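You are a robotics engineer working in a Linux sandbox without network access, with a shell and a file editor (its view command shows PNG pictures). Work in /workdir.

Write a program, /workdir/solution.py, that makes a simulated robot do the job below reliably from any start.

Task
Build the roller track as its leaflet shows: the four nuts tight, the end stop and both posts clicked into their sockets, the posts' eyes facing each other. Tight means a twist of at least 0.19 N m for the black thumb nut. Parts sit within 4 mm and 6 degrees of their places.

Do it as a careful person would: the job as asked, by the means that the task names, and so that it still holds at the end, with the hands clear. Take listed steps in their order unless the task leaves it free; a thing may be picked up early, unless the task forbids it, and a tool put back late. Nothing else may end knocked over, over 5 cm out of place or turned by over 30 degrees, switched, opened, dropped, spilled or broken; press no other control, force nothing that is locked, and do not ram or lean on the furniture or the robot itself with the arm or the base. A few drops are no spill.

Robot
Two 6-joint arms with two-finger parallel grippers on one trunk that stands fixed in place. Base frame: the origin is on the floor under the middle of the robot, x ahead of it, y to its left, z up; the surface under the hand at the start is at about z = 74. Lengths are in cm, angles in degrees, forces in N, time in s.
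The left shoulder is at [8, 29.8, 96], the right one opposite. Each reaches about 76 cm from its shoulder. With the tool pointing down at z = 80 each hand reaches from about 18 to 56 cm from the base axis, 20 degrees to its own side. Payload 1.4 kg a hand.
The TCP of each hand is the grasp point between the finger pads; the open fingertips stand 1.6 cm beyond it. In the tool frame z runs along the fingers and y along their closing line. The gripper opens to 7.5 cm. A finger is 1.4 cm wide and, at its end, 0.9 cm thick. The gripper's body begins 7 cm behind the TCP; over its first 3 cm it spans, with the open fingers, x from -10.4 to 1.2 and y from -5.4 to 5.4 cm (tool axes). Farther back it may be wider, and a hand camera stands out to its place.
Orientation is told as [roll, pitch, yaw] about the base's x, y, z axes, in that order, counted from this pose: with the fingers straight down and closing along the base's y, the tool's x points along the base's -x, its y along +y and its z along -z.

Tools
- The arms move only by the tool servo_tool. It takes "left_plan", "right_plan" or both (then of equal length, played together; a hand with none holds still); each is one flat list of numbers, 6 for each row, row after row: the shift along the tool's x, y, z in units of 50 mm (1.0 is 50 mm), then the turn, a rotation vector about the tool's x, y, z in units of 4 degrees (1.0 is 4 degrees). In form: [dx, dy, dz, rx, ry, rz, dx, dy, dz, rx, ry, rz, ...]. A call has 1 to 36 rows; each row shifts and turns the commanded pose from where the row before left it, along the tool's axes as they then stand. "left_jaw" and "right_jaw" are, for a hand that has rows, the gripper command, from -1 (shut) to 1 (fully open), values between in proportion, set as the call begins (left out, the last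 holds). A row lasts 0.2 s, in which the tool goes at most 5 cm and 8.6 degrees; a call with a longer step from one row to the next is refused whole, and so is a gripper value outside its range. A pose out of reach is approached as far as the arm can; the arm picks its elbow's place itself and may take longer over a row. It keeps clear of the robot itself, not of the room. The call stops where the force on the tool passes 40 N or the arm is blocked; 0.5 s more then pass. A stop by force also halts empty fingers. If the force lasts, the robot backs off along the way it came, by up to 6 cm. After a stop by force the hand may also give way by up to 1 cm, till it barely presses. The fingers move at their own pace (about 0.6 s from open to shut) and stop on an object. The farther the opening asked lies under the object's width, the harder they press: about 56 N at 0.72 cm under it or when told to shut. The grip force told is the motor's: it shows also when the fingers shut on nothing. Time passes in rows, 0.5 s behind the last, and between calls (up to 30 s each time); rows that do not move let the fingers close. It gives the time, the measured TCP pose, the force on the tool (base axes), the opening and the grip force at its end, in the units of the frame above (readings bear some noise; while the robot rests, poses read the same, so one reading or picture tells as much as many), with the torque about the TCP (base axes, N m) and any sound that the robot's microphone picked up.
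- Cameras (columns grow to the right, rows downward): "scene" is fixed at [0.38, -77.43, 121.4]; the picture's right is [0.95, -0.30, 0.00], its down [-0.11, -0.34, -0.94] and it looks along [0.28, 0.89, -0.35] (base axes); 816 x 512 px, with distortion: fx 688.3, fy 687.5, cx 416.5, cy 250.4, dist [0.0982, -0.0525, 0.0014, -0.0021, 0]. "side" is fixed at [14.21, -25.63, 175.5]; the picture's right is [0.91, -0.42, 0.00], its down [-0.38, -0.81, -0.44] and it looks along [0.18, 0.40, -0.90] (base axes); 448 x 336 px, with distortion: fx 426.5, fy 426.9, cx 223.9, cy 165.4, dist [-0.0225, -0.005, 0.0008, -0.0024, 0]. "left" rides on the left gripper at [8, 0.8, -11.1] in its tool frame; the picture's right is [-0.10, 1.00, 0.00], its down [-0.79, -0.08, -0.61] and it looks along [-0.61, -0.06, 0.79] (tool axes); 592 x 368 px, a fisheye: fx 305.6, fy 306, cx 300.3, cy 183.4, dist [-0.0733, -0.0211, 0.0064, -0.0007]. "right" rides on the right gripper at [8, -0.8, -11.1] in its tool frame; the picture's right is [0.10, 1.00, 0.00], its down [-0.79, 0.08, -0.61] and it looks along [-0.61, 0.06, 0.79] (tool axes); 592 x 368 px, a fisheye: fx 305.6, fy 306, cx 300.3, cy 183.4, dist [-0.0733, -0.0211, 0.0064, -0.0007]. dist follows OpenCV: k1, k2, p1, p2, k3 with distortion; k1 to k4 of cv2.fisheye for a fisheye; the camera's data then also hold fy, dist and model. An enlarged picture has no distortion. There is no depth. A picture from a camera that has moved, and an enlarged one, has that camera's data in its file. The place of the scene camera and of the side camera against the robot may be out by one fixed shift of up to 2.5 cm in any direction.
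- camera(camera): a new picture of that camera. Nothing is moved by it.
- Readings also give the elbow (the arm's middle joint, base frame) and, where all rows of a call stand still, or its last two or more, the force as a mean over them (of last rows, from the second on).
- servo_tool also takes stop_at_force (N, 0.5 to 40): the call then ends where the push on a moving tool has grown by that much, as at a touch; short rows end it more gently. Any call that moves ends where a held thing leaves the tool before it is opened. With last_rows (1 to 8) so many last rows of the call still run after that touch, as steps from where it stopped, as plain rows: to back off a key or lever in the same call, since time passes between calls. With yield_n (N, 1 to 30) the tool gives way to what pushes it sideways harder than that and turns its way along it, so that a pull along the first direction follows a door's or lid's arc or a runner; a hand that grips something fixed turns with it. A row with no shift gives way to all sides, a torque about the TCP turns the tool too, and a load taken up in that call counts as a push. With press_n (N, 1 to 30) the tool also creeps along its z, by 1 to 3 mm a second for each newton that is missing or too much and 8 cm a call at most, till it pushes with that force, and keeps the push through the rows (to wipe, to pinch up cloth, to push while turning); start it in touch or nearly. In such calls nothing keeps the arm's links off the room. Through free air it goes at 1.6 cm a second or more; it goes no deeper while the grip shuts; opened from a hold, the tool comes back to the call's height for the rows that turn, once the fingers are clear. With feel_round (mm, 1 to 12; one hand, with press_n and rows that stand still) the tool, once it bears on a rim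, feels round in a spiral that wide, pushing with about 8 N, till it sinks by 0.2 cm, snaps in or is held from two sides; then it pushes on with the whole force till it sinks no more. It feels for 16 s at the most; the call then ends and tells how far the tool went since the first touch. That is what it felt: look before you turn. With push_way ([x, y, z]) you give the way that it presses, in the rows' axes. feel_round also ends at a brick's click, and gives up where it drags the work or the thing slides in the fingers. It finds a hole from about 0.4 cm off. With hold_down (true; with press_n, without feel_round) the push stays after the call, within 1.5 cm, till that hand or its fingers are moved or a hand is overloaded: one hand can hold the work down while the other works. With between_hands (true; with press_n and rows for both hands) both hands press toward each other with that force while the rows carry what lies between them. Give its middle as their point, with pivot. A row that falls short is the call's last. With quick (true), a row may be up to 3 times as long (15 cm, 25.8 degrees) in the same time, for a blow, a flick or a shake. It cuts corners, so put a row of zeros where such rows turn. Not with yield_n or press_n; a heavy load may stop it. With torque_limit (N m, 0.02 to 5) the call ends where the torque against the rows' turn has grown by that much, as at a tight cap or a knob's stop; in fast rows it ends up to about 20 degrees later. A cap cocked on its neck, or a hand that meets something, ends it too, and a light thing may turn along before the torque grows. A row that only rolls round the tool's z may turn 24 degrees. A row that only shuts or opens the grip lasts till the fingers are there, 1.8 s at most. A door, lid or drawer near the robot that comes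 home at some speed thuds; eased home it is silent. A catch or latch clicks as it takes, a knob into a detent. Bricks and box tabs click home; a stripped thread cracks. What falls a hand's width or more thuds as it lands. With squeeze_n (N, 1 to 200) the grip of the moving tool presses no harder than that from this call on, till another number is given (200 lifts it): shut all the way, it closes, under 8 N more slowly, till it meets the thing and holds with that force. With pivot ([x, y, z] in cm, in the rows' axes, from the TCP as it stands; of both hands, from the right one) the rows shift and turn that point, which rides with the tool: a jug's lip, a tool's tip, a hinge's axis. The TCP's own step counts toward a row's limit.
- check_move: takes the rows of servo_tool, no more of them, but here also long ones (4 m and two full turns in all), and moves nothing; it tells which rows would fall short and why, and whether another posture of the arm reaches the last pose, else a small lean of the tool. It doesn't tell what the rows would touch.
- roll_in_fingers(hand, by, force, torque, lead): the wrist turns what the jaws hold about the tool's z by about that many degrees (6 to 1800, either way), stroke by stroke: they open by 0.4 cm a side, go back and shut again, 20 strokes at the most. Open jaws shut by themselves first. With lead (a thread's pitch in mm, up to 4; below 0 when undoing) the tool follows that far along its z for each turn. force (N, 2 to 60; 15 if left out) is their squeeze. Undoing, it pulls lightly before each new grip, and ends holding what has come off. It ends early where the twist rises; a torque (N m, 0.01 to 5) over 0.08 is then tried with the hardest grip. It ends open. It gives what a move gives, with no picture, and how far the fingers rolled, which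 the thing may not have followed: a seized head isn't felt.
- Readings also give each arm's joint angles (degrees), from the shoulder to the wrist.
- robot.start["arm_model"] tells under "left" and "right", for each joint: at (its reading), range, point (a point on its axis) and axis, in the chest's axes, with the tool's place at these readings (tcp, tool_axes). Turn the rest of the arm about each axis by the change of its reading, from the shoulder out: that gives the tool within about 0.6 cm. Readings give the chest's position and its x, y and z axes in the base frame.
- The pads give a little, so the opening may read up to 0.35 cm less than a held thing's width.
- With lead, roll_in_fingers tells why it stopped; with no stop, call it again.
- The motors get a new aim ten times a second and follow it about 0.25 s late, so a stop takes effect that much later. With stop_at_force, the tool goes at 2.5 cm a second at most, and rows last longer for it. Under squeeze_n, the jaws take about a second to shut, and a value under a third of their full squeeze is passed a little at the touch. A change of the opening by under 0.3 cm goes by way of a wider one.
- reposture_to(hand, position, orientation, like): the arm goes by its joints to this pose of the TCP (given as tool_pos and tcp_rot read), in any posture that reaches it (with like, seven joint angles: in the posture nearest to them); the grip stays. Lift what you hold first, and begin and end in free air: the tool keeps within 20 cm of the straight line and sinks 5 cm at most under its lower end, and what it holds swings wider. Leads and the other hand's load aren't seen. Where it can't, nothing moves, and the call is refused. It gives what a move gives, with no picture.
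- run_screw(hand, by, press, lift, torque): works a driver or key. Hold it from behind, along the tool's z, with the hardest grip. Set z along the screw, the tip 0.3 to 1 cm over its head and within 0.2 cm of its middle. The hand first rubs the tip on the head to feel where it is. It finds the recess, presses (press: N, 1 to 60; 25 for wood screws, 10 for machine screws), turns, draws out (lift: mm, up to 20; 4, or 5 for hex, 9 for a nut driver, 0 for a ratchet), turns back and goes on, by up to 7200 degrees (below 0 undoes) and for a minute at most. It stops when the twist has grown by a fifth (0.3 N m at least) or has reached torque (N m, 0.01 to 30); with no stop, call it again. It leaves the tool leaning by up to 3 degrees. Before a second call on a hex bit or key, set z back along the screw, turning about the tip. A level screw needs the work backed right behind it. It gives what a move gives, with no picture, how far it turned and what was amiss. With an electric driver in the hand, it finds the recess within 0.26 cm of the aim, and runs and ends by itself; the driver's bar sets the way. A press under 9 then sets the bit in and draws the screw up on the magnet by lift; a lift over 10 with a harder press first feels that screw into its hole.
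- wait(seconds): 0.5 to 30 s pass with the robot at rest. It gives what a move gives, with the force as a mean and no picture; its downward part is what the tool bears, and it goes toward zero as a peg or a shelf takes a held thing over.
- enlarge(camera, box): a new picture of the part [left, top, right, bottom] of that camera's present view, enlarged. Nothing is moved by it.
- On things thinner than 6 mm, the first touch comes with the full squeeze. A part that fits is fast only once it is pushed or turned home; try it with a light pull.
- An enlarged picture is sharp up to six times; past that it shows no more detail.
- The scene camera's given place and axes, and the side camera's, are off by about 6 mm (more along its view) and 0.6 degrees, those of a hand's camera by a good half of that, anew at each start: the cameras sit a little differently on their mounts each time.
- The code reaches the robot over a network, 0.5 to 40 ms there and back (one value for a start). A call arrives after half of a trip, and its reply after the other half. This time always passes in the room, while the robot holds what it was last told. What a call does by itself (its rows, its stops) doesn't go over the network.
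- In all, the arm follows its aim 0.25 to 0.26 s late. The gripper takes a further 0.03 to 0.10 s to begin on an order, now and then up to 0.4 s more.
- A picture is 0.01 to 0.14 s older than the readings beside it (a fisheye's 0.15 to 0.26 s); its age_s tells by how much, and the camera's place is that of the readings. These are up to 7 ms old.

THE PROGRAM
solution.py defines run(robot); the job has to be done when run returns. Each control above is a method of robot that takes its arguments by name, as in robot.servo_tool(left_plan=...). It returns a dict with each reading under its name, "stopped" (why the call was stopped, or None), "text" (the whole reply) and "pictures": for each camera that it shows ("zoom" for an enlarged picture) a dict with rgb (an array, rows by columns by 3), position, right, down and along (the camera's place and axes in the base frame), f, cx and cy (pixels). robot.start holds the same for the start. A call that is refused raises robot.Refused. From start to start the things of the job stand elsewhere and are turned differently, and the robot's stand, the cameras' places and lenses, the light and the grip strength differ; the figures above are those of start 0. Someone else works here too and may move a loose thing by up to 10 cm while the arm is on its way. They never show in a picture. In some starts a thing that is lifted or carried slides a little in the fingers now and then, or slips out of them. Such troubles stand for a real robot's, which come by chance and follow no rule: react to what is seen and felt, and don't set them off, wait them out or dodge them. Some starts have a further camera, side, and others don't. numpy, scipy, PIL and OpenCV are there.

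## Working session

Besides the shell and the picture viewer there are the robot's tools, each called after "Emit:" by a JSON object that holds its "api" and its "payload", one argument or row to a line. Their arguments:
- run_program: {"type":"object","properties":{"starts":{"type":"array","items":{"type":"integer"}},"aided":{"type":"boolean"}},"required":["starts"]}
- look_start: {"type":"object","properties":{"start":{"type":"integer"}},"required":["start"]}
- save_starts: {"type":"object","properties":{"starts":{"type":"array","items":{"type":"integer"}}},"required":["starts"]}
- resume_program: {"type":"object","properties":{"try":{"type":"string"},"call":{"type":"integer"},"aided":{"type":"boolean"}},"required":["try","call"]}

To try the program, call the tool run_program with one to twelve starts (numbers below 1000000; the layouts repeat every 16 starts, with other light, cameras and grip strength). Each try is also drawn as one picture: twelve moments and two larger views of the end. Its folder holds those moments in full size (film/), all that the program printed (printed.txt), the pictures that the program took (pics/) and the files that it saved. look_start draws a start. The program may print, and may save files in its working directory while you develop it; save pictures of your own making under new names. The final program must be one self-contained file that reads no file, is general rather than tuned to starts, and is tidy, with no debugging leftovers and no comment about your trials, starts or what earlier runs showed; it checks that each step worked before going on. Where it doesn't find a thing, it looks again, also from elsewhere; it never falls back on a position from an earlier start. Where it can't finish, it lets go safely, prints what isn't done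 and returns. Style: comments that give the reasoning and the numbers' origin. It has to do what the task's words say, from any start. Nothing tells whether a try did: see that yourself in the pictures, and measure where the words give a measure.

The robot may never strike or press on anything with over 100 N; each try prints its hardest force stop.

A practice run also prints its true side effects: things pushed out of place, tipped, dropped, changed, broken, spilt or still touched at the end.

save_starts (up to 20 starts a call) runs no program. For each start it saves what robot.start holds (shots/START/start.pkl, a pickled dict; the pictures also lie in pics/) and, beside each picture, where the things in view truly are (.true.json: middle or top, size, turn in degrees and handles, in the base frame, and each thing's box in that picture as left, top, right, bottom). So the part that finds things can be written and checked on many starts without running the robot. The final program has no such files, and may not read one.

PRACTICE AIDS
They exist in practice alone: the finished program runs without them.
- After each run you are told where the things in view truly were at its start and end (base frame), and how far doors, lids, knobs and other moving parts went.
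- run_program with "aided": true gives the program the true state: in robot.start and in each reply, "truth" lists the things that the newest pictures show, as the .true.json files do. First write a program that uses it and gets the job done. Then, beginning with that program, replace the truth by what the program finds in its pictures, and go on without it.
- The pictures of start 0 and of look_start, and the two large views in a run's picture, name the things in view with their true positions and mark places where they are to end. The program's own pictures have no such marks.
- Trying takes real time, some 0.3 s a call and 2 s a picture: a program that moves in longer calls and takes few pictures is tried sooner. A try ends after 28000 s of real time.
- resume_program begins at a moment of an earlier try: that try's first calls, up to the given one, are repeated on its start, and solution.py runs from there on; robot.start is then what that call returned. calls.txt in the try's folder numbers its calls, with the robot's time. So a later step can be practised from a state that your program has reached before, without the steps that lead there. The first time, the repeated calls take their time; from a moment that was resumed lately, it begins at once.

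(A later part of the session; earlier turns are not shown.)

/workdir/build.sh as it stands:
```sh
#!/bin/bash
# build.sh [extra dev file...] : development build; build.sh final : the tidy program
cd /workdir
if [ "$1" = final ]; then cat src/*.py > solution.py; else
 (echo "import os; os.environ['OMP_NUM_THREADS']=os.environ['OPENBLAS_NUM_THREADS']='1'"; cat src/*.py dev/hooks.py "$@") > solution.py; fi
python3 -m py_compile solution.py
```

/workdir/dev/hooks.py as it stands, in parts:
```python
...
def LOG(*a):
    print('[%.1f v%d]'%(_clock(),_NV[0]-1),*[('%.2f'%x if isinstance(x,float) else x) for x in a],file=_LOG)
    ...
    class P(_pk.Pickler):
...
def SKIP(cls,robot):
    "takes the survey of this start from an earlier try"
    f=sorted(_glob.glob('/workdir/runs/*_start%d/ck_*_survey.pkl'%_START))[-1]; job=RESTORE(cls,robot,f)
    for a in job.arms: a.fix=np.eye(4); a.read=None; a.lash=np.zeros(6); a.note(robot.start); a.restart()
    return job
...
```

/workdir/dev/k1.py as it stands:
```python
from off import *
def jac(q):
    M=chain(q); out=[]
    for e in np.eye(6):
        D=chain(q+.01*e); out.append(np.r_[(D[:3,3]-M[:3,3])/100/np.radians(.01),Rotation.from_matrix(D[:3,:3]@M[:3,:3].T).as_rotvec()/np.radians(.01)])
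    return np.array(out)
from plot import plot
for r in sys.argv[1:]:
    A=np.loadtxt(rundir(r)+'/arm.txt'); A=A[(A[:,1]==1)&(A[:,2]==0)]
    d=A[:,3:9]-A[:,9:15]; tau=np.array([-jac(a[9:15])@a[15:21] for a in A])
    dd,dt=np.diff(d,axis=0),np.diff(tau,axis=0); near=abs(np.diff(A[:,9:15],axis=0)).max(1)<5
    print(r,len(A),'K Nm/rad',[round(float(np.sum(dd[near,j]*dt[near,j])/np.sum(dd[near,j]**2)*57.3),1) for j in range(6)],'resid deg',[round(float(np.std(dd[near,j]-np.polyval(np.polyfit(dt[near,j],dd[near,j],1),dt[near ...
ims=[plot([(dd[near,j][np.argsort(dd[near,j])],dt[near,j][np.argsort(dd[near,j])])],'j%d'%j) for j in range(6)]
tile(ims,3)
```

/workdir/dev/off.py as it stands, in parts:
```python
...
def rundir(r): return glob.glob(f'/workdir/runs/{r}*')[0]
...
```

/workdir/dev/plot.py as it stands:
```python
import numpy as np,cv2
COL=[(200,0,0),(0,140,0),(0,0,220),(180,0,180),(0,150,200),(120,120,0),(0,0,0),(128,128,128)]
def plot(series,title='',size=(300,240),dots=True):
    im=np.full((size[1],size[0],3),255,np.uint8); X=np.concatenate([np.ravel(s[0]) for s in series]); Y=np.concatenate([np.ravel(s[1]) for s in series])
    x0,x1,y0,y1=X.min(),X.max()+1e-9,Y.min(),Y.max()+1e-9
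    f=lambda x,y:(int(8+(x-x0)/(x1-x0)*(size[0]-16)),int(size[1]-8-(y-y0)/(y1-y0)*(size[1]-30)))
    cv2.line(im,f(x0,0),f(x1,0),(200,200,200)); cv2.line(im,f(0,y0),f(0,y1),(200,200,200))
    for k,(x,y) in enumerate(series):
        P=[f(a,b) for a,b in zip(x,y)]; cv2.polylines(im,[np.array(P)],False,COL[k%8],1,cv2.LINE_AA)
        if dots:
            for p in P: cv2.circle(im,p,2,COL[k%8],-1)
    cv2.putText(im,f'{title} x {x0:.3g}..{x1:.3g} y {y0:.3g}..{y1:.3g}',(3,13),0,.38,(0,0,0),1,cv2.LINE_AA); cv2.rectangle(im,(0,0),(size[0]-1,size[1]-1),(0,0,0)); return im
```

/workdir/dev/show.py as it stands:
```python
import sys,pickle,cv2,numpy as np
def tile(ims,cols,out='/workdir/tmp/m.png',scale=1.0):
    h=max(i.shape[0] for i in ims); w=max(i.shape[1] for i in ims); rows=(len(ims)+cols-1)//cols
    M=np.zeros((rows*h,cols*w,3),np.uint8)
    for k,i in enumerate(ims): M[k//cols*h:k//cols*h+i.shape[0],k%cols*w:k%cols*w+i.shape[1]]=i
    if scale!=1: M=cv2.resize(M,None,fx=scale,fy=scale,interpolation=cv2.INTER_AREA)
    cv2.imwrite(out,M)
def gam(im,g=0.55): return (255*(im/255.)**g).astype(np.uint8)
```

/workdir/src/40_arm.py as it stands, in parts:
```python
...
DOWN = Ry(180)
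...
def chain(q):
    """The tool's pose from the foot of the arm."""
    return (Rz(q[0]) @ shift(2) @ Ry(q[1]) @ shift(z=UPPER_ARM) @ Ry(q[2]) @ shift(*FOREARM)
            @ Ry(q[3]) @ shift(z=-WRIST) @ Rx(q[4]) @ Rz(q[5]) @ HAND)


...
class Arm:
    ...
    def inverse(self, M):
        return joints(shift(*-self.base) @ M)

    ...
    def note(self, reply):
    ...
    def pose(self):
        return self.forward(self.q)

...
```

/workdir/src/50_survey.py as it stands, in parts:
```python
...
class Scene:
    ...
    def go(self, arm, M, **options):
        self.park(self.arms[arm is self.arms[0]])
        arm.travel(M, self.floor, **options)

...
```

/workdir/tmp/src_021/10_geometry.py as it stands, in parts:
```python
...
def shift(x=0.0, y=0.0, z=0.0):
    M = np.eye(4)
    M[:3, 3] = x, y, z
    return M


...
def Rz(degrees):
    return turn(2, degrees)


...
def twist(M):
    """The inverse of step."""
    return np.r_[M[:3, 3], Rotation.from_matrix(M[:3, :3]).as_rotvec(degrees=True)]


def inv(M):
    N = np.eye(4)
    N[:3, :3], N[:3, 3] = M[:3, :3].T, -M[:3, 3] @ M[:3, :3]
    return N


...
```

View /workdir/tmp/m.png

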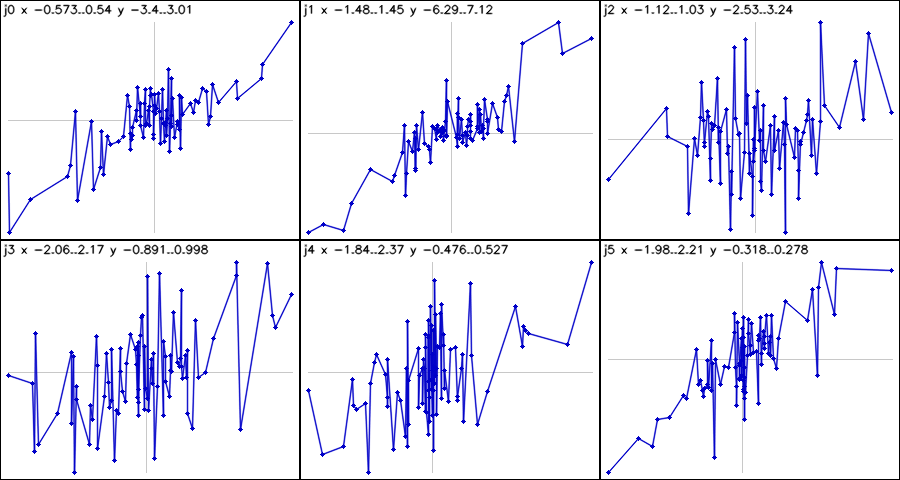

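```bash
cd /workdir; cat > dev/e13.py <<'E'
def run(robot):
    job=SKIP(Job,robot); a=job.arms[0]; rng=np.random.default_rng(1)
    # the middle of the bed is bare
    M=shift(*job.bed.pose[:3,3])@shift(z=3.6)@Rz(90)@DOWN
    job.go(a,shift(z=1)@M,width=0); q0=a.goal.copy(); LOG('MARK free')
    def to(q,rest=3):
        A=chain(q-a.offsets); x=twist(inv(a.aim)@A); a.aim=A
        a.note(robot.servo_tool(left_plan=np.r_[x/(5,5,5,4,4,4),np.zeros(6*rest)].tolist()))
    q=q0.copy()
    for i in range(40):
        q=q0+rng.normal(size=6)*(.25,.35,.35,.7,.7,1.); to(q)
    LOG('MARK press'); a.goal=q
    for z in (0,-.5,-.8,-1,-1.2,-1.4,-1.6,-1.8,-1.6,-1.4): to(a.inverse(shift(z=z)@M))
    q0=a.inverse(shift(z=-1.5)@M)
    for j,s in enumerate((.3,.3,.3,1.5,1.5,1.5)):
        for k in (1,2,0,-1,-2,0): to(q0+np.eye(6)[j]*s*k,2)
    to(a.inverse(shift(z=1)@M))
E
./build.sh dev/e13.py
```

```text
(no output)
```

Emit:
{"api": "run_program", "payload": {
  "starts": [43,36]
}}

```text
start 43: the program ran to its end; ended at 117 s after 89 calls; force stops 0; side effects: none; picture: runs/023_start43/film.png
truly, at the start (base frame, cm): track bed middle [37.7, 10.5, 77.9], turned -97.0 degrees; notched side plate middle [52.9, 11.8, 77.1], turned -89.0 degrees; guide rail middle [57.8, -12.6, 74.6], turned -84.0 degrees; notched side plate middle [58.1, 11.9, 77.1], turned -89.0 degrees; guide rail middle [63.7, -16.7, 74.6], turned -88.0 degrees; track roller middle [34.0, -9.2, 76.0], turned -94.0 degrees; track roller middle [33.7, -12.8, 76.0], turned -94.0 degrees; track roller middle [33.5, -16.4, 76.0], turned -94.0 degrees; track roller middle [33.2, -20.0, 76.0], turned -94.0 degrees; track roller middle [33.0, -23.6, 76.0], turned -94.0 degrees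; black thumb nut middle [42.9, -8.0, 74.7], turned 29.0 degrees; black thumb nut middle [30.2, -29.2, 74.7], turned 10.0 degrees; black thumb nut middle [43.1, -24.3, 74.7], turned -7.0 degrees; black thumb nut middle [49.7, -8.3, 74.7], turned -119.0 degrees; light sender middle [39.3, -30.2, 78.2], turned -88.0 degrees; reflector post middle [63.3, 15.0, 78.2], turned -144.0 degrees
truly, at the end (base frame, cm): track bed middle [37.7, 10.5, 77.9], turned -97.0 degrees; notched side plate middle [52.9, 11.8, 77.1], turned -89.0 degrees; guide rail middle [57.8, -12.6, 74.6], turned -84.0 degrees; notched side plate middle [58.1, 11.9, 77.1], turned -89.0 degrees; guide rail middle [63.7, -16.7, 74.6], turned -88.0 degrees; track roller middle [34.0, -9.2, 76.0], turned -94.0 degrees; track roller middle [33.7, -12.8, 76.0], turned -94.0 degrees; track roller middle [33.5, -16.4, 76.0], turned -94.0 degrees; track roller middle [33.2, -20.0, 76.0], turned -94.0 degrees; track roller middle [33.0, -23.6, 76.0], turned -94.0 degrees; black thumb nut middle [42.9, -8.0, 74.7], turned 29.0 degrees; black thumb nut middle [30.2, -29.2, 74.7], turned 10.0 degrees; black thumb nut middle [43.1, -24.3, 74.7], turned -7.0 degrees; black thumb nut middle [49.7, -8.3, 74.7], turned -119.0 degrees; light sender middle [39.3, -30.2, 78.2], turned -88.0 degrees; reflector post middle [63.3, 15.0, 78.2], turned -144.0 degrees

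start 36: the program ran to its end; ended at 117 s after 89 calls; force stops 0; side effects: none; picture: runs/023_start36/film.png
truly, at the start (base frame, cm): track bed middle [44.6, 27.1, 77.9], turned -90.0 degrees; notched side plate middle [59.2, 30.0, 77.1], turned -92.0 degrees; guide rail middle [62.9, 1.6, 74.6], turned -85.0 degrees; notched side plate middle [64.4, 29.8, 77.1], turned -92.0 degrees; guide rail middle [67.2, 1.0, 74.6], turned -90.0 degrees; track roller middle [42.4, 5.8, 76.0], turned -96.0 degrees; track roller middle [42.1, 2.2, 76.0], turned -96.0 degrees; track roller middle [41.7, -1.3, 76.0], turned -96.0 degrees; track roller middle [41.4, -4.9, 76.0], turned -96.0 degrees; track roller middle [41.0, -8.5, 76.0], turned -96.0 degrees; black thumb nut middle [32.0, 19.3, 74.7], turned 167.0 degrees; black thumb nut middle [31.9, -9.8, 74.7], turned -114.0 degrees; black thumb nut middle [55.5, 8.7, 74.7], turned -49.0 degrees; black thumb nut middle [45.4, -14.8, 74.7], turned -33.0 degrees; light sender middle [53.6, -7.6, 78.2], turned -113.0 degrees; reflector post middle [35.8, -14.8, 78.2], turned 65.0 degrees
truly, at the end (base frame, cm): track bed middle [44.6, 27.1, 77.9], turned -90.0 degrees; notched side plate middle [59.2, 30.0, 77.1], turned -92.0 degrees; guide rail middle [62.9, 1.6, 74.6], turned -85.0 degrees; notched side plate middle [64.4, 29.8, 77.1], turned -92.0 degrees; guide rail middle [67.2, 1.0, 74.6], turned -90.0 degrees; track roller middle [42.4, 5.8, 76.0], turned -96.0 degrees; track roller middle [42.1, 2.2, 76.0], turned -96.0 degrees; track roller middle [41.7, -1.3, 76.0], turned -96.0 degrees; track roller middle [41.4, -4.9, 76.0], turned -96.0 degrees; track roller middle [41.0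, -8.5, 76.0], turned -96.0 degrees; black thumb nut middle [32.0, 19.3, 74.7], turned 167.0 degrees; black thumb nut middle [31.9, -9.8, 74.7], turned -114.0 degrees; black thumb nut middle [55.5, 8.7, 74.7], turned -49.0 degrees; black thumb nut middle [45.4, -14.8, 74.7], turned -33.0 degrees; light sender middle [53.6, -7.6, 78.2], turned -113.0 degrees; reflector post middle [35.8, -14.8, 78.2], turned 65.0 degrees
```

```bash
cd /workdir/dev; cat > k2.py <<'E'
from off import *
from plot import plot
exec(open('k1.py').read().split('from plot')[0].split('\n',1)[1])
ims=[]
for r in ('023_start43','023_start36'):
    A=np.loadtxt(rundir(r)+'/arm.txt'); A=A[A[:,1]==1]; n=len(A); P=A[-47:-1]; Fr=A[-87:-47]
    lag=Fr[1:,3:9]-Fr[1:,9:15]; mv=np.diff(Fr[:,9:15],axis=0)
    for j in range(6):
        o=np.argsort(mv[:,j]); ims.append(plot([(mv[o,j],lag[o,j])],'free j%d'%j,(200,200)))
    d=P[:,3:9]-P[:,9:15]; tau=np.array([-jac(a[9:15])@a[15:21] for a in P])
    for j in range(6):
        o=np.argsort(d[:,j]); ims.append(plot([(d[o,j],tau[o,j])],'j%d'%j,(200,200)))
    print(r,'K',[round(np.polyfit(d[:,j],tau[:,j],1)[0]*57.3) for j in range(6)],'Fz',P[:10,17], 'Fxy',P[:10,15:17].T)
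    print(' F',[round((np.median(lag[mv[:,j]>.1,j])-np.median(lag[mv[:,j]<-.1,j]))/2,2) for j in range(6)],'b',lag.mean(0))
tile(ims,6)
E
python3 k2.py
```

```text
023_start43 K [29, 181, 40, 15, 9, 0] Fz [ 1.   1.4  0.5  1.1  1.4  0.8  9.6 12.3 11.1  6.5] Fxy [[ 0.1 -0.3 -0.8 -0.8 -0.4 -0.5 -1.5 -1.1  0.9 -0.6]
 [ 0.6  0.5  0.2  0.3  0.2  0.1  2.1  2.7  1.4 -0.1]]
 F [np.float64(0.05), np.float64(0.2), np.float64(0.04), np.float64(0.28), np.float64(0.34), np.float64(0.52)] b [ 0.37 -0.26  0.62 -0.56 -0.18 -0.64]
023_start36 K [6, 211, -22, 9, 7, 4] Fz [ 1.2  1.1  0.8  1.4  1.1  4.3  7.8 10.2  9.7  6. ] Fxy [[-1.4 -1.5  0.3 -0.4 -0.9 -3.6 -0.6 -0.3  0.1  0.3]
 [ 0.2 -0.1  0.2 -0.2 -0.5  0.   1.3  0.5  0.9  0.8]]
 F [np.float64(-0.0), np.float64(0.09), np.float64(-0.01), np.float64(0.28), np.float64(0.35), np.float64(0.42)] b [-0.01 -0.15  0.04 -0.08 -0.05 -0.2 ]
```

View /workdir/tmp/m.png

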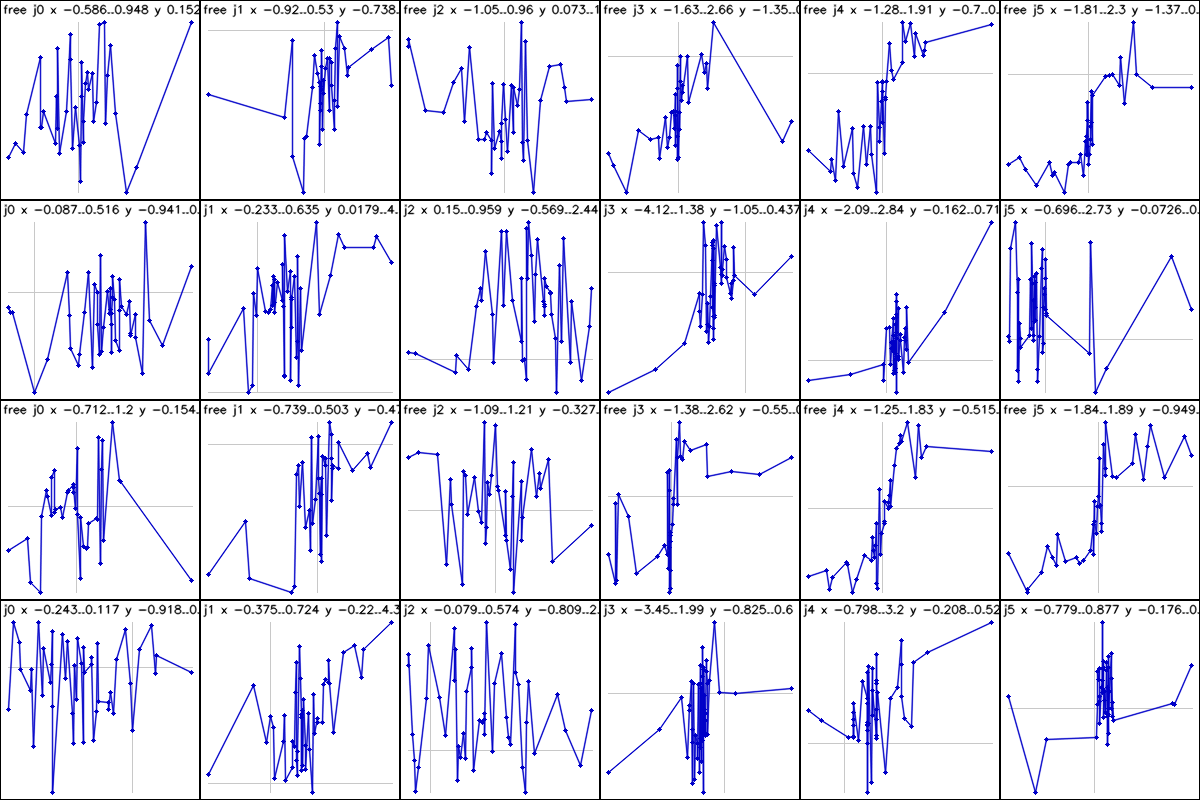

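```bash
cd /workdir/dev; cat > k3.py <<'E'
from off import *
from plot import plot
ims=[]
for r in ('023_start43','023_start36'):
    A=np.loadtxt(rundir(r)+'/arm.txt'); A=A[A[:,1]==1]; Fr=A[-88:-47]
    lag=Fr[:,3:9]-Fr[:,9:15]
    for j in range(3): ims.append(plot([(np.arange(len(lag)),lag[:,j]),(np.arange(len(lag)),Fr[:,3+j]-Fr[:,3+j].mean())],'j%d lag, aim'%j,(400,260)))
    # regress the lag on this and the last aims
    X=np.c_[Fr[1:,3:9],Fr[:-1,3:9]]; X=X-X.mean(0); X=np.c_[X,np.ones(len(X)),np.arange(len(X))]
    for j in range(3):
        c=np.linalg.lstsq(X,lag[1:,j],rcond=None)[0]; print(r,j,c,'resid %.3f of %.3f'%(np.std(lag[1:,j]-X@c),np.std(lag[1:,j])))
tile(ims,3)
E
python3 k3.py
```

```text
023_start43 0 [ 0.16 -0.13 -0.01  0.01 -0.02 -0.02 -0.14 -0.02  0.02  0.    0.02 -0.01  0.34  0.  ] resid 0.097 of 0.122
023_start43 1 [ 0.09  0.44  0.08 -0.04  0.01  0.03 -0.12 -0.28  0.01 -0.01  0.04  0.04 -0.22 -0.  ] resid 0.092 of 0.169
023_start43 2 [-0.1  -0.03  0.18  0.1   0.   -0.01  0.26  0.1  -0.16  0.02 -0.15 -0.01  0.33  0.01] resid 0.160 of 0.265
023_start36 0 [ 0.12  0.03  0.03  0.02  0.03 -0.02  0.05  0.07  0.05  0.03  0.02  0.   -0.08  0.  ] resid 0.044 of 0.071
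023_start36 1 [-0.11  0.43  0.01 -0.02  0.04 -0.02 -0.12 -0.25  0.07 -0.02  0.04  0.02 -0.13 -0.  ] resid 0.069 of 0.152
023_start36 2 [ 0.17 -0.01  0.16  0.05 -0.04  0.05  0.12  0.15 -0.05  0.06 -0.    0.02  0.06 -0.  ] resid 0.140 of 0.164
```

View /workdir/tmp/m.png

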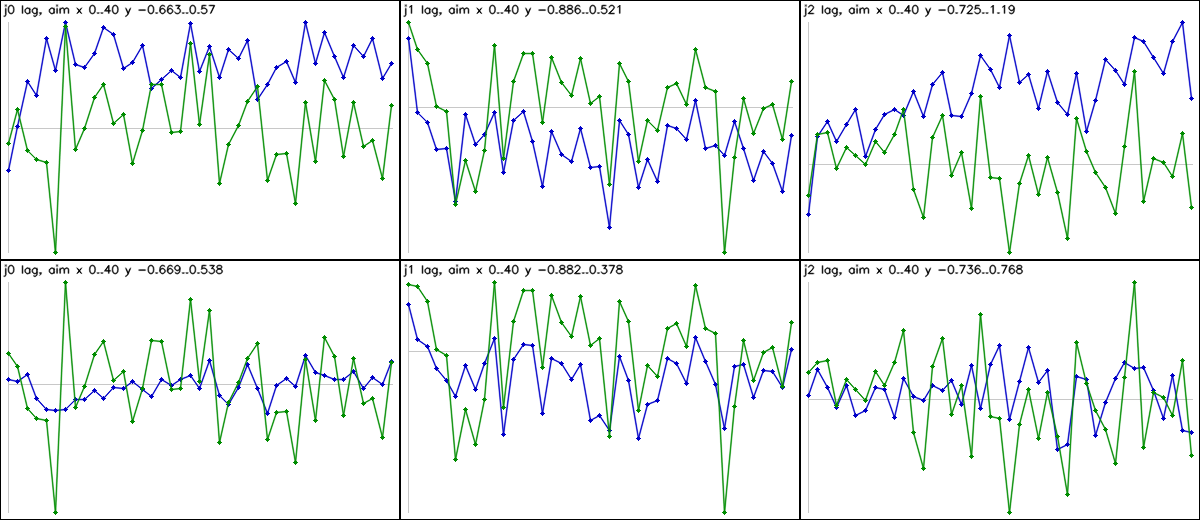

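```bash
cd /workdir && ls && wc -l src/* dev/hooks.py && cat build.sh && cat src/10_geometry* src/20_models*
```

```text
__pycache__
build.sh
dev
mont.py
pics
runs
shots
solution.py
src
start0
tmp
  170 src/10_geometry.py
  138 src/20_models.py
  248 src/30_vision.py
  146 src/35_search.py
  264 src/40_arm.py
  221 src/50_survey.py
  251 src/60_plan.py
  272 src/70_hands.py
   75 src/80_job.py
   54 dev/hooks.py
 1839 total
#!/bin/bash
# build.sh [extra dev file...] : development build; build.sh final : the tidy program
cd /workdir
if [ "$1" = final ]; then cat src/*.py > solution.py; else
 (echo "import os; os.environ['OMP_NUM_THREADS']=os.environ['OPENBLAS_NUM_THREADS']='1'"; cat src/*.py dev/hooks.py "$@") > solution.py; fi
python3 -m py_compile solution.py
"""Builds the roller track: side plates, rollers, rails, nuts, end stop and posts, in the leaflet's order.

The arms read some degrees off, and the fits are a millimetre wide. So the hand cameras do the measuring: wire models
of the parts are fitted to the edges in their pictures. That first calibrates each arm, then finds each part just
before it is gripped, and last shows the held part and its seat in one picture, whatever the arm's error is.

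Lengths are in cm, angles in degrees, poses are 4 x 4 matrices in the base frame unless they are named otherwise.
"""
import functools
import itertools

import cv2
import numpy as np
from scipy.optimize import least_squares
from scipy.spatial import ConvexHull
from scipy.spatial.transform import Rotation

TABLE = 74.0  # the surface's height, from the task


class Trouble(Exception):
    """A step did not work out; the text says what was seen or felt."""


class Astray(Trouble):
    """A part is not where it was thought to be."""


# ---------------------------------------------------------------------------------------------------------- geometry

def shift(x=0.0, y=0.0, z=0.0):
    M = np.eye(4)
    M[:3, 3] = x, y, z
    return M


def turn(axis, degrees):
    M = np.eye(4)
    i, j = (axis + 1) % 3, (axis + 2) % 3
    M[i, i] = M[j, j] = np.cos(np.radians(degrees))
    M[j, i] = np.sin(np.radians(degrees))
    M[i, j] = -M[j, i]
    return M


def Rx(degrees):
    return turn(0, degrees)


def Ry(degrees):
    return turn(1, degrees)


def Rz(degrees):
    return turn(2, degrees)


def step(x):
    """The pose that shifts by x[:3] and turns by the rotation vector x[3:]."""
    M = shift(*x[:3])
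    M[:3, :3] = cv2.Rodrigues(np.radians(np.asarray(x[3:], float)))[0]
    return M


def twist(M):
    """The inverse of step."""
    return np.r_[M[:3, 3], Rotation.from_matrix(M[:3, :3]).as_rotvec(degrees=True)]


def inv(M):
    N = np.eye(4)
    N[:3, :3], N[:3, 3] = M[:3, :3].T, -M[:3, 3] @ M[:3, :3]
    return N


def apply(M, P):
    return np.asarray(P, float) @ M[:3, :3].T + M[:3, 3]


def norm(v):
    return np.linalg.norm(v, axis=-1)


def unit(v):
    return v / (norm(v)[..., None] + 1e-12)


def heading(M):
    return np.degrees(np.arctan2(M[1, 0], M[0, 0]))


def tilt(M):
    return np.degrees(np.arccos(min(abs(M[2, 2]), 1.0)))


def level(M):
    """The upright frame at the place of M."""
    return shift(*M[:3, 3]) @ Rz(heading(M))


def first(items):
    return items[0]


def ramp(x, zero, one):
    return np.clip((x - zero) / (one - zero), 0, 1)


def box(x, y, z):
    return np.array(list(itertools.product(x, y, z)), float)


def drum(levels, sides=24):
    """Corners of a round body about z from (radius, height) pairs; its mean radius is the one given."""
    a = np.arange(sides) * 2 * np.pi / sides
    ring = np.c_[np.cos(a), np.sin(a)] * 2 / (1 + np.cos(np.pi / sides))
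    return np.vstack([np.c_[r * ring, np.full(sides, z)] for r, z in levels])


class Solid:
    """A union of convex pieces, with the edges that a picture can show of it.

    Each edge is (start, end, normal of one face, normal of the other). holes are rims in an upper face. With
    grounded, edges on z = 0 are left out, because the contact shadow smears them.
    """

    def __init__(self, pieces, holes=(), grounded=False):
        planes, edges = [], []
        for V in pieces:
            hull = ConvexHull(V)
            faces = hull.equations
            planes.append(faces[np.unique(np.round(faces, 4), axis=0, return_index=True)[1]])
            edges += [[*V[np.delete(corners, k)], faces[i, :3], faces[j, :3]]
                      for i, corners in enumerate(hull.simplices) for k, j in enumerate(hull.neighbors[i])
                      if j > i and faces[i, :3] @ faces[j, :3] < 0.9999]
        self.planes, self.first = np.vstack(planes), np.cumsum([0] + [len(p) for p in planes[:-1]])
        self.corners = np.vstack(pieces)
        self.bounds = box(*zip(self.corners.min(0), self.corners.max(0)))
        self.middle = self.bounds.mean(0)
        self.radius = norm(self.corners - self.middle).max()
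        points = np.vstack([np.linspace(a, b, 2 + int(norm(b - a) / 0.5)) for a, b, _, _ in edges])
        self.points = points[np.unique(np.round(points / 0.3), axis=0, return_index=True)[1]]
        kept = []
        for a, b, m, n in edges:
            if grounded and max(a[2], b[2]) < 1e-3:
                continue
            # Where another piece covers either face, the edge is only a seam.
            P = a + np.linspace(0.0125, 0.9875, 40)[:, None] * (b - a)
            bare = np.minimum(self.gap(P + 0.01 * (m - unit(n - m * (m @ n)))),
                              self.gap(P + 0.01 * (n - unit(m - n * (m @ n))))) >= 0
            kept += [[a + (b - a) * i / 40, a + (b - a) * j / 40, m, n]
                     for i, j in np.flatnonzero(np.diff(np.r_[0, bare, 0])).reshape(-1, 2)]
        sharp = [m @ n < 0.85 for _, _, m, n in kept]  # blunter edges are facets of a round face
        kept += [[a, b, (0, 0, 1), (0, 0, 1)] for rim in holes for a, b in zip(rim, np.roll(rim, 1, 0))]
        self.edges = np.array(kept, float)
        self.sharp = np.array(sharp + [True] * (len(kept) - len(sharp)))

    def gap(self, P):
        """How far the points are outside; a little too small off the corners, negative inside."""
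        return np.maximum.reduceat(P @ self.planes[:, :3].T + self.planes[:, 3], self.first, axis=1).min(1)

    def hides(self, P, eye, margin=0.0):
        """Which of the lines from the points to the eye pass through the solid."""
        a = (P @ self.planes[:, :3].T + self.planes[:, 3] - margin).astype(np.float32)
        b = (self.planes[:, :3] @ eye + self.planes[:, 3] - margin).astype(np.float32)
        t = a / (a - b + 1e-9)
        enter, leave = np.where(a > 0, np.where(b > 0, 2, t), 0), np.where((a <= 0) & (b > 0), t, 1)
        return (np.maximum.reduceat(enter, self.first, axis=1) < np.minimum.reduceat(leave, self.first, axis=1)).any(1)


# ------------------------------------------------------------------------------------------------------------ models
# All sizes were measured by fitting these shapes to close pictures of the kit. The bed's frame has x along the track
# toward the red socket, y toward the white socket and z up from the table.

PITCH, GAUGE, STUD_X, SOCKET_Y = 3.6, 3.6, 10.8, 6.2
BED_TOP, SOCKET_TOP, PILLAR_TOP, RAIL_TOP, STUD_TOP = 1.0, 1.78, 5.6, 6.8, 7.8
SIGNS = (1, -1)


def pair(x):
    return -x, x


def bed_solid():
    floor = BED_TOP - 0.05  # the board's rounded edge shows this much lower than its top
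    pieces = [box(pair(12.5), pair(8), (0, floor))]
    pillar = [np.vstack([box((10.03, 11.6), pair(0.89), (floor, 5.42)), box((10.17, 11.6), pair(0.89), [PILLAR_TOP])]),
              drum([(0.29, PILLAR_TOP), (0.29, STUD_TOP - 0.08), (0.21, STUD_TOP)], 16) + (STUD_X, 0, 0)]
    pillar += [np.vstack([box((9.2, 10.03), (s * 0.34, s * 0.89), (floor, 5.42)),
                          box((9.2, 10.17), (s * 0.51, s * 0.89), [PILLAR_TOP])]) for s in SIGNS]
    pieces += [P * (sx, 1, 1) + (0, sy * GAUGE, 0) for sx in SIGNS for sy in SIGNS for P in pillar]
    wall = np.vstack([box([r], pair(r), [z]) for r, z in
                      ((1.5, floor), (1.5, SOCKET_TOP), (1.23, SOCKET_TOP), (1.13, 1.63), (1.13, floor))])
    pieces += [apply(shift(*at) @ Rz(a), wall) for at in ((0, SOCKET_Y), (0, -SOCKET_Y), (STUD_X, 0))
               for a in (0, 90, 180, 270)]
    return Solid(pieces, grounded=True)


def teeth(length, notch):
    """The x ranges between five notches of that half width."""
    cuts = [-length] + [i * PITCH + s * notch for i in range(-2, 3) for s in (-1, 1)] + [length]
    return list(zip(cuts[::2], cuts[1::2]))


def plate_pieces():
    return [box(pair(9.9), pair(0.3), (0, 3.14))] + [
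        np.vstack([box(a, pair(0.3), (3.14, 4.44)), box(b, pair(0.3), [4.6])])
        for a, b in zip(teeth(9.9, 0.34), teeth(9.9, 0.49))]


def rack_pieces():
    return [box(pair(9.5), pair(4.2), (0, 0.75))] + [
        box((7 * sx, 9 * sx), (2.6 * sy + 0.45 * s, 2.6 * sy + 1.2 * s), (0.75, 2.18))
        for sx, sy, s in itertools.product(SIGNS, repeat=3)]


def tray_pieces():
    return [box(pair(9.4), pair(4.4), (0, 0.45))] + [
        box(x, (3.3 * s, 3.9 * s), (0.45, 2.5)) for x in teeth(9.0, 0.35) for s in SIGNS]


def roller_pieces():
    return [apply(Rx(90), P) for P in [drum([(0.88, -3.1), (1, -2.98), (1, 2.98), (0.88, 3.1)])] +
            [drum([(0.29, 3.1 * s), (0.29, 4.14 * s), (0.24, 4.19 * s)], 16) for s in SIGNS]]


def post_solid():
    """The eye looks along y."""
    return Solid([box(pair(1.1), pair(1.1), (0, 1.17)), box(pair(0.575), pair(0.575), (1.17, 6.25)),
                  box(pair(0.97), pair(0.76), (6.25, 8.36)),
                  apply(shift(z=7.32) @ Rx(-90), drum([(0.67, 0.76), (0.67, 1.16)]))])


def on_leaflet(up, along, out=(0,)):
    """Points on the leaning leaflet. Its frame lies under the last panel, the one with the track from above."""
    return apply(shift(-2.4, 0, 0.6) @ Ry(-60), box(up, along, out))


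def leaflet_solid():
    rims = [on_leaflet(up, along)[[0, 1, 3, 2]] for up, along in
            (((0.8, 27), (-6.4, 33.8)), ((0.8, 27), (7.0, 20.4)), ((9.5, 18.3), (-6.4, 33.8)), ((1.2, 8.1), pair(5.3)))]
    return Solid([on_leaflet((0, 31), (-7.3, 34.7), (-0.3, 0))], rims)


IN_RACK = [shift(0, 2.6 * s, 0.8) for s in SIGNS]
IN_TRAY = [shift(PITCH * i, 0, 2.0) for i in range(-2, 3)]
SOLIDS = {
    "bed": bed_solid(), "plate": Solid(plate_pieces()), "roller": Solid(roller_pieces()),
    "rack": Solid(rack_pieces(), grounded=True), "tray": Solid(tray_pieces(), grounded=True),
    "full rack": Solid(rack_pieces() + [apply(M, P) for M in IN_RACK for P in plate_pieces()], grounded=True),
    "full tray": Solid(tray_pieces() + [apply(M, roller_pieces()[0]) for M in IN_TRAY], grounded=True),
    "rail": Solid([box(pair(11.82), pair(0.8), (0, 1.16))],
                  [drum([(0.34, 1.16)], 16) + (s * STUD_X, 0, 0) for s in SIGNS]),
    "nut": Solid([drum([(1.2, 0.4), (1.2, 1.4)]), drum([(0.6, 0), (0.6, 0.4)], 8)], [drum([(0.4, 1.4)], 16)], True),
    "stop": Solid([box(pair(1.1), pair(1.1), (0, 1.17)), box(pair(0.48), pair(2.2), (1.35, 6.85))]),
    "reflector": post_solid(), "sender": post_solid(), "leaflet": leaflet_solid(),
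    "stand": Solid([box((4, 16.4), pair(42), (78, 87.5))]),  # the front of the slab that bears the arms, in the base frame
}

# The gripper in the tool frame. A finger is a wedge that flares away from the camera; its inner face is at y = 0.
TIP = 1.6
FINGER_OUTLINE = np.array([  # as the hand camera sees it: outer edge, tip, and the far edge of the inner face
    [0.53, 2.4, -5.18], [0.51, 0.77, -1.26], [0.5, 0.36, 1.08], [0.53, 0.25, 1.47], [0.48, 0.04, 1.43],
    [-0.46, -0.01, 1.47], [-1.77, 0.0, 0.16], [-2.98, 0.08, -1.19], [-4.75, 0.2, -3.17]])


def finger_solids(levels):
    """Both fingers from cross sections (z, x near the camera, far x, thickness)."""
    cuts = [box((near, far), (0, thick), [z]) for z, near, far, thick in levels]
    return [Solid([np.vstack(two) * (1, s, 1) for two in zip(cuts, cuts[1:])]) for s in SIGNS]


SEEN_FINGERS = finger_solids([(1.47, 0.53, -0.5, 0.28), (-1.26, 0.53, -3.1, 0.78), (-7, 0.6, -8.5, 3.2)])
SOLID_FINGERS = finger_solids([(TIP, 0.7, -0.7, 0.9), (-1.2, 0.7, -3.1, 0.9), (-4, 0.8, -5.6, 2), (-7, 1.2, -10.4, 2.6)])
PALM = Solid([box((-10.4, 1.6), pair(6), (-10, -7)), box((-10, 0), pair(4), (-20, -10))])
CAMERA = Solid([apply(shift(8, 0, -11.1) @ Ry(-37.6), box(pair(2), pair(2.8), (-3.5, 0.2)))])


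def gripper(tool, width, fingers):
    return [(f, tool @ shift(y=s * width / 2)) for f, s in zip(fingers, SIGNS)] + [(PALM, tool)]


class Thing:
    """A thing on the table, or in a holder (bed, rack, tray or arm) with which it moves; local is its pose in that."""

    def __init__(self, kind, local, holder=None):
        self.kind, self.local, self.holder = kind, local, holder

    def put(self, pose, holder):
        self.local, self.holder = inv(holder.pose) @ pose if holder else pose, holder

    @property
    def pose(self):
        return self.holder.pose @ self.local if self.holder else self.local

    @property
    def solid(self):
        return SOLIDS[self.kind]

    @property
    def middle(self):
        return apply(self.pose, self.solid.middle)

    @property
    def bounds(self):
        return apply(self.pose, self.solid.bounds)
```

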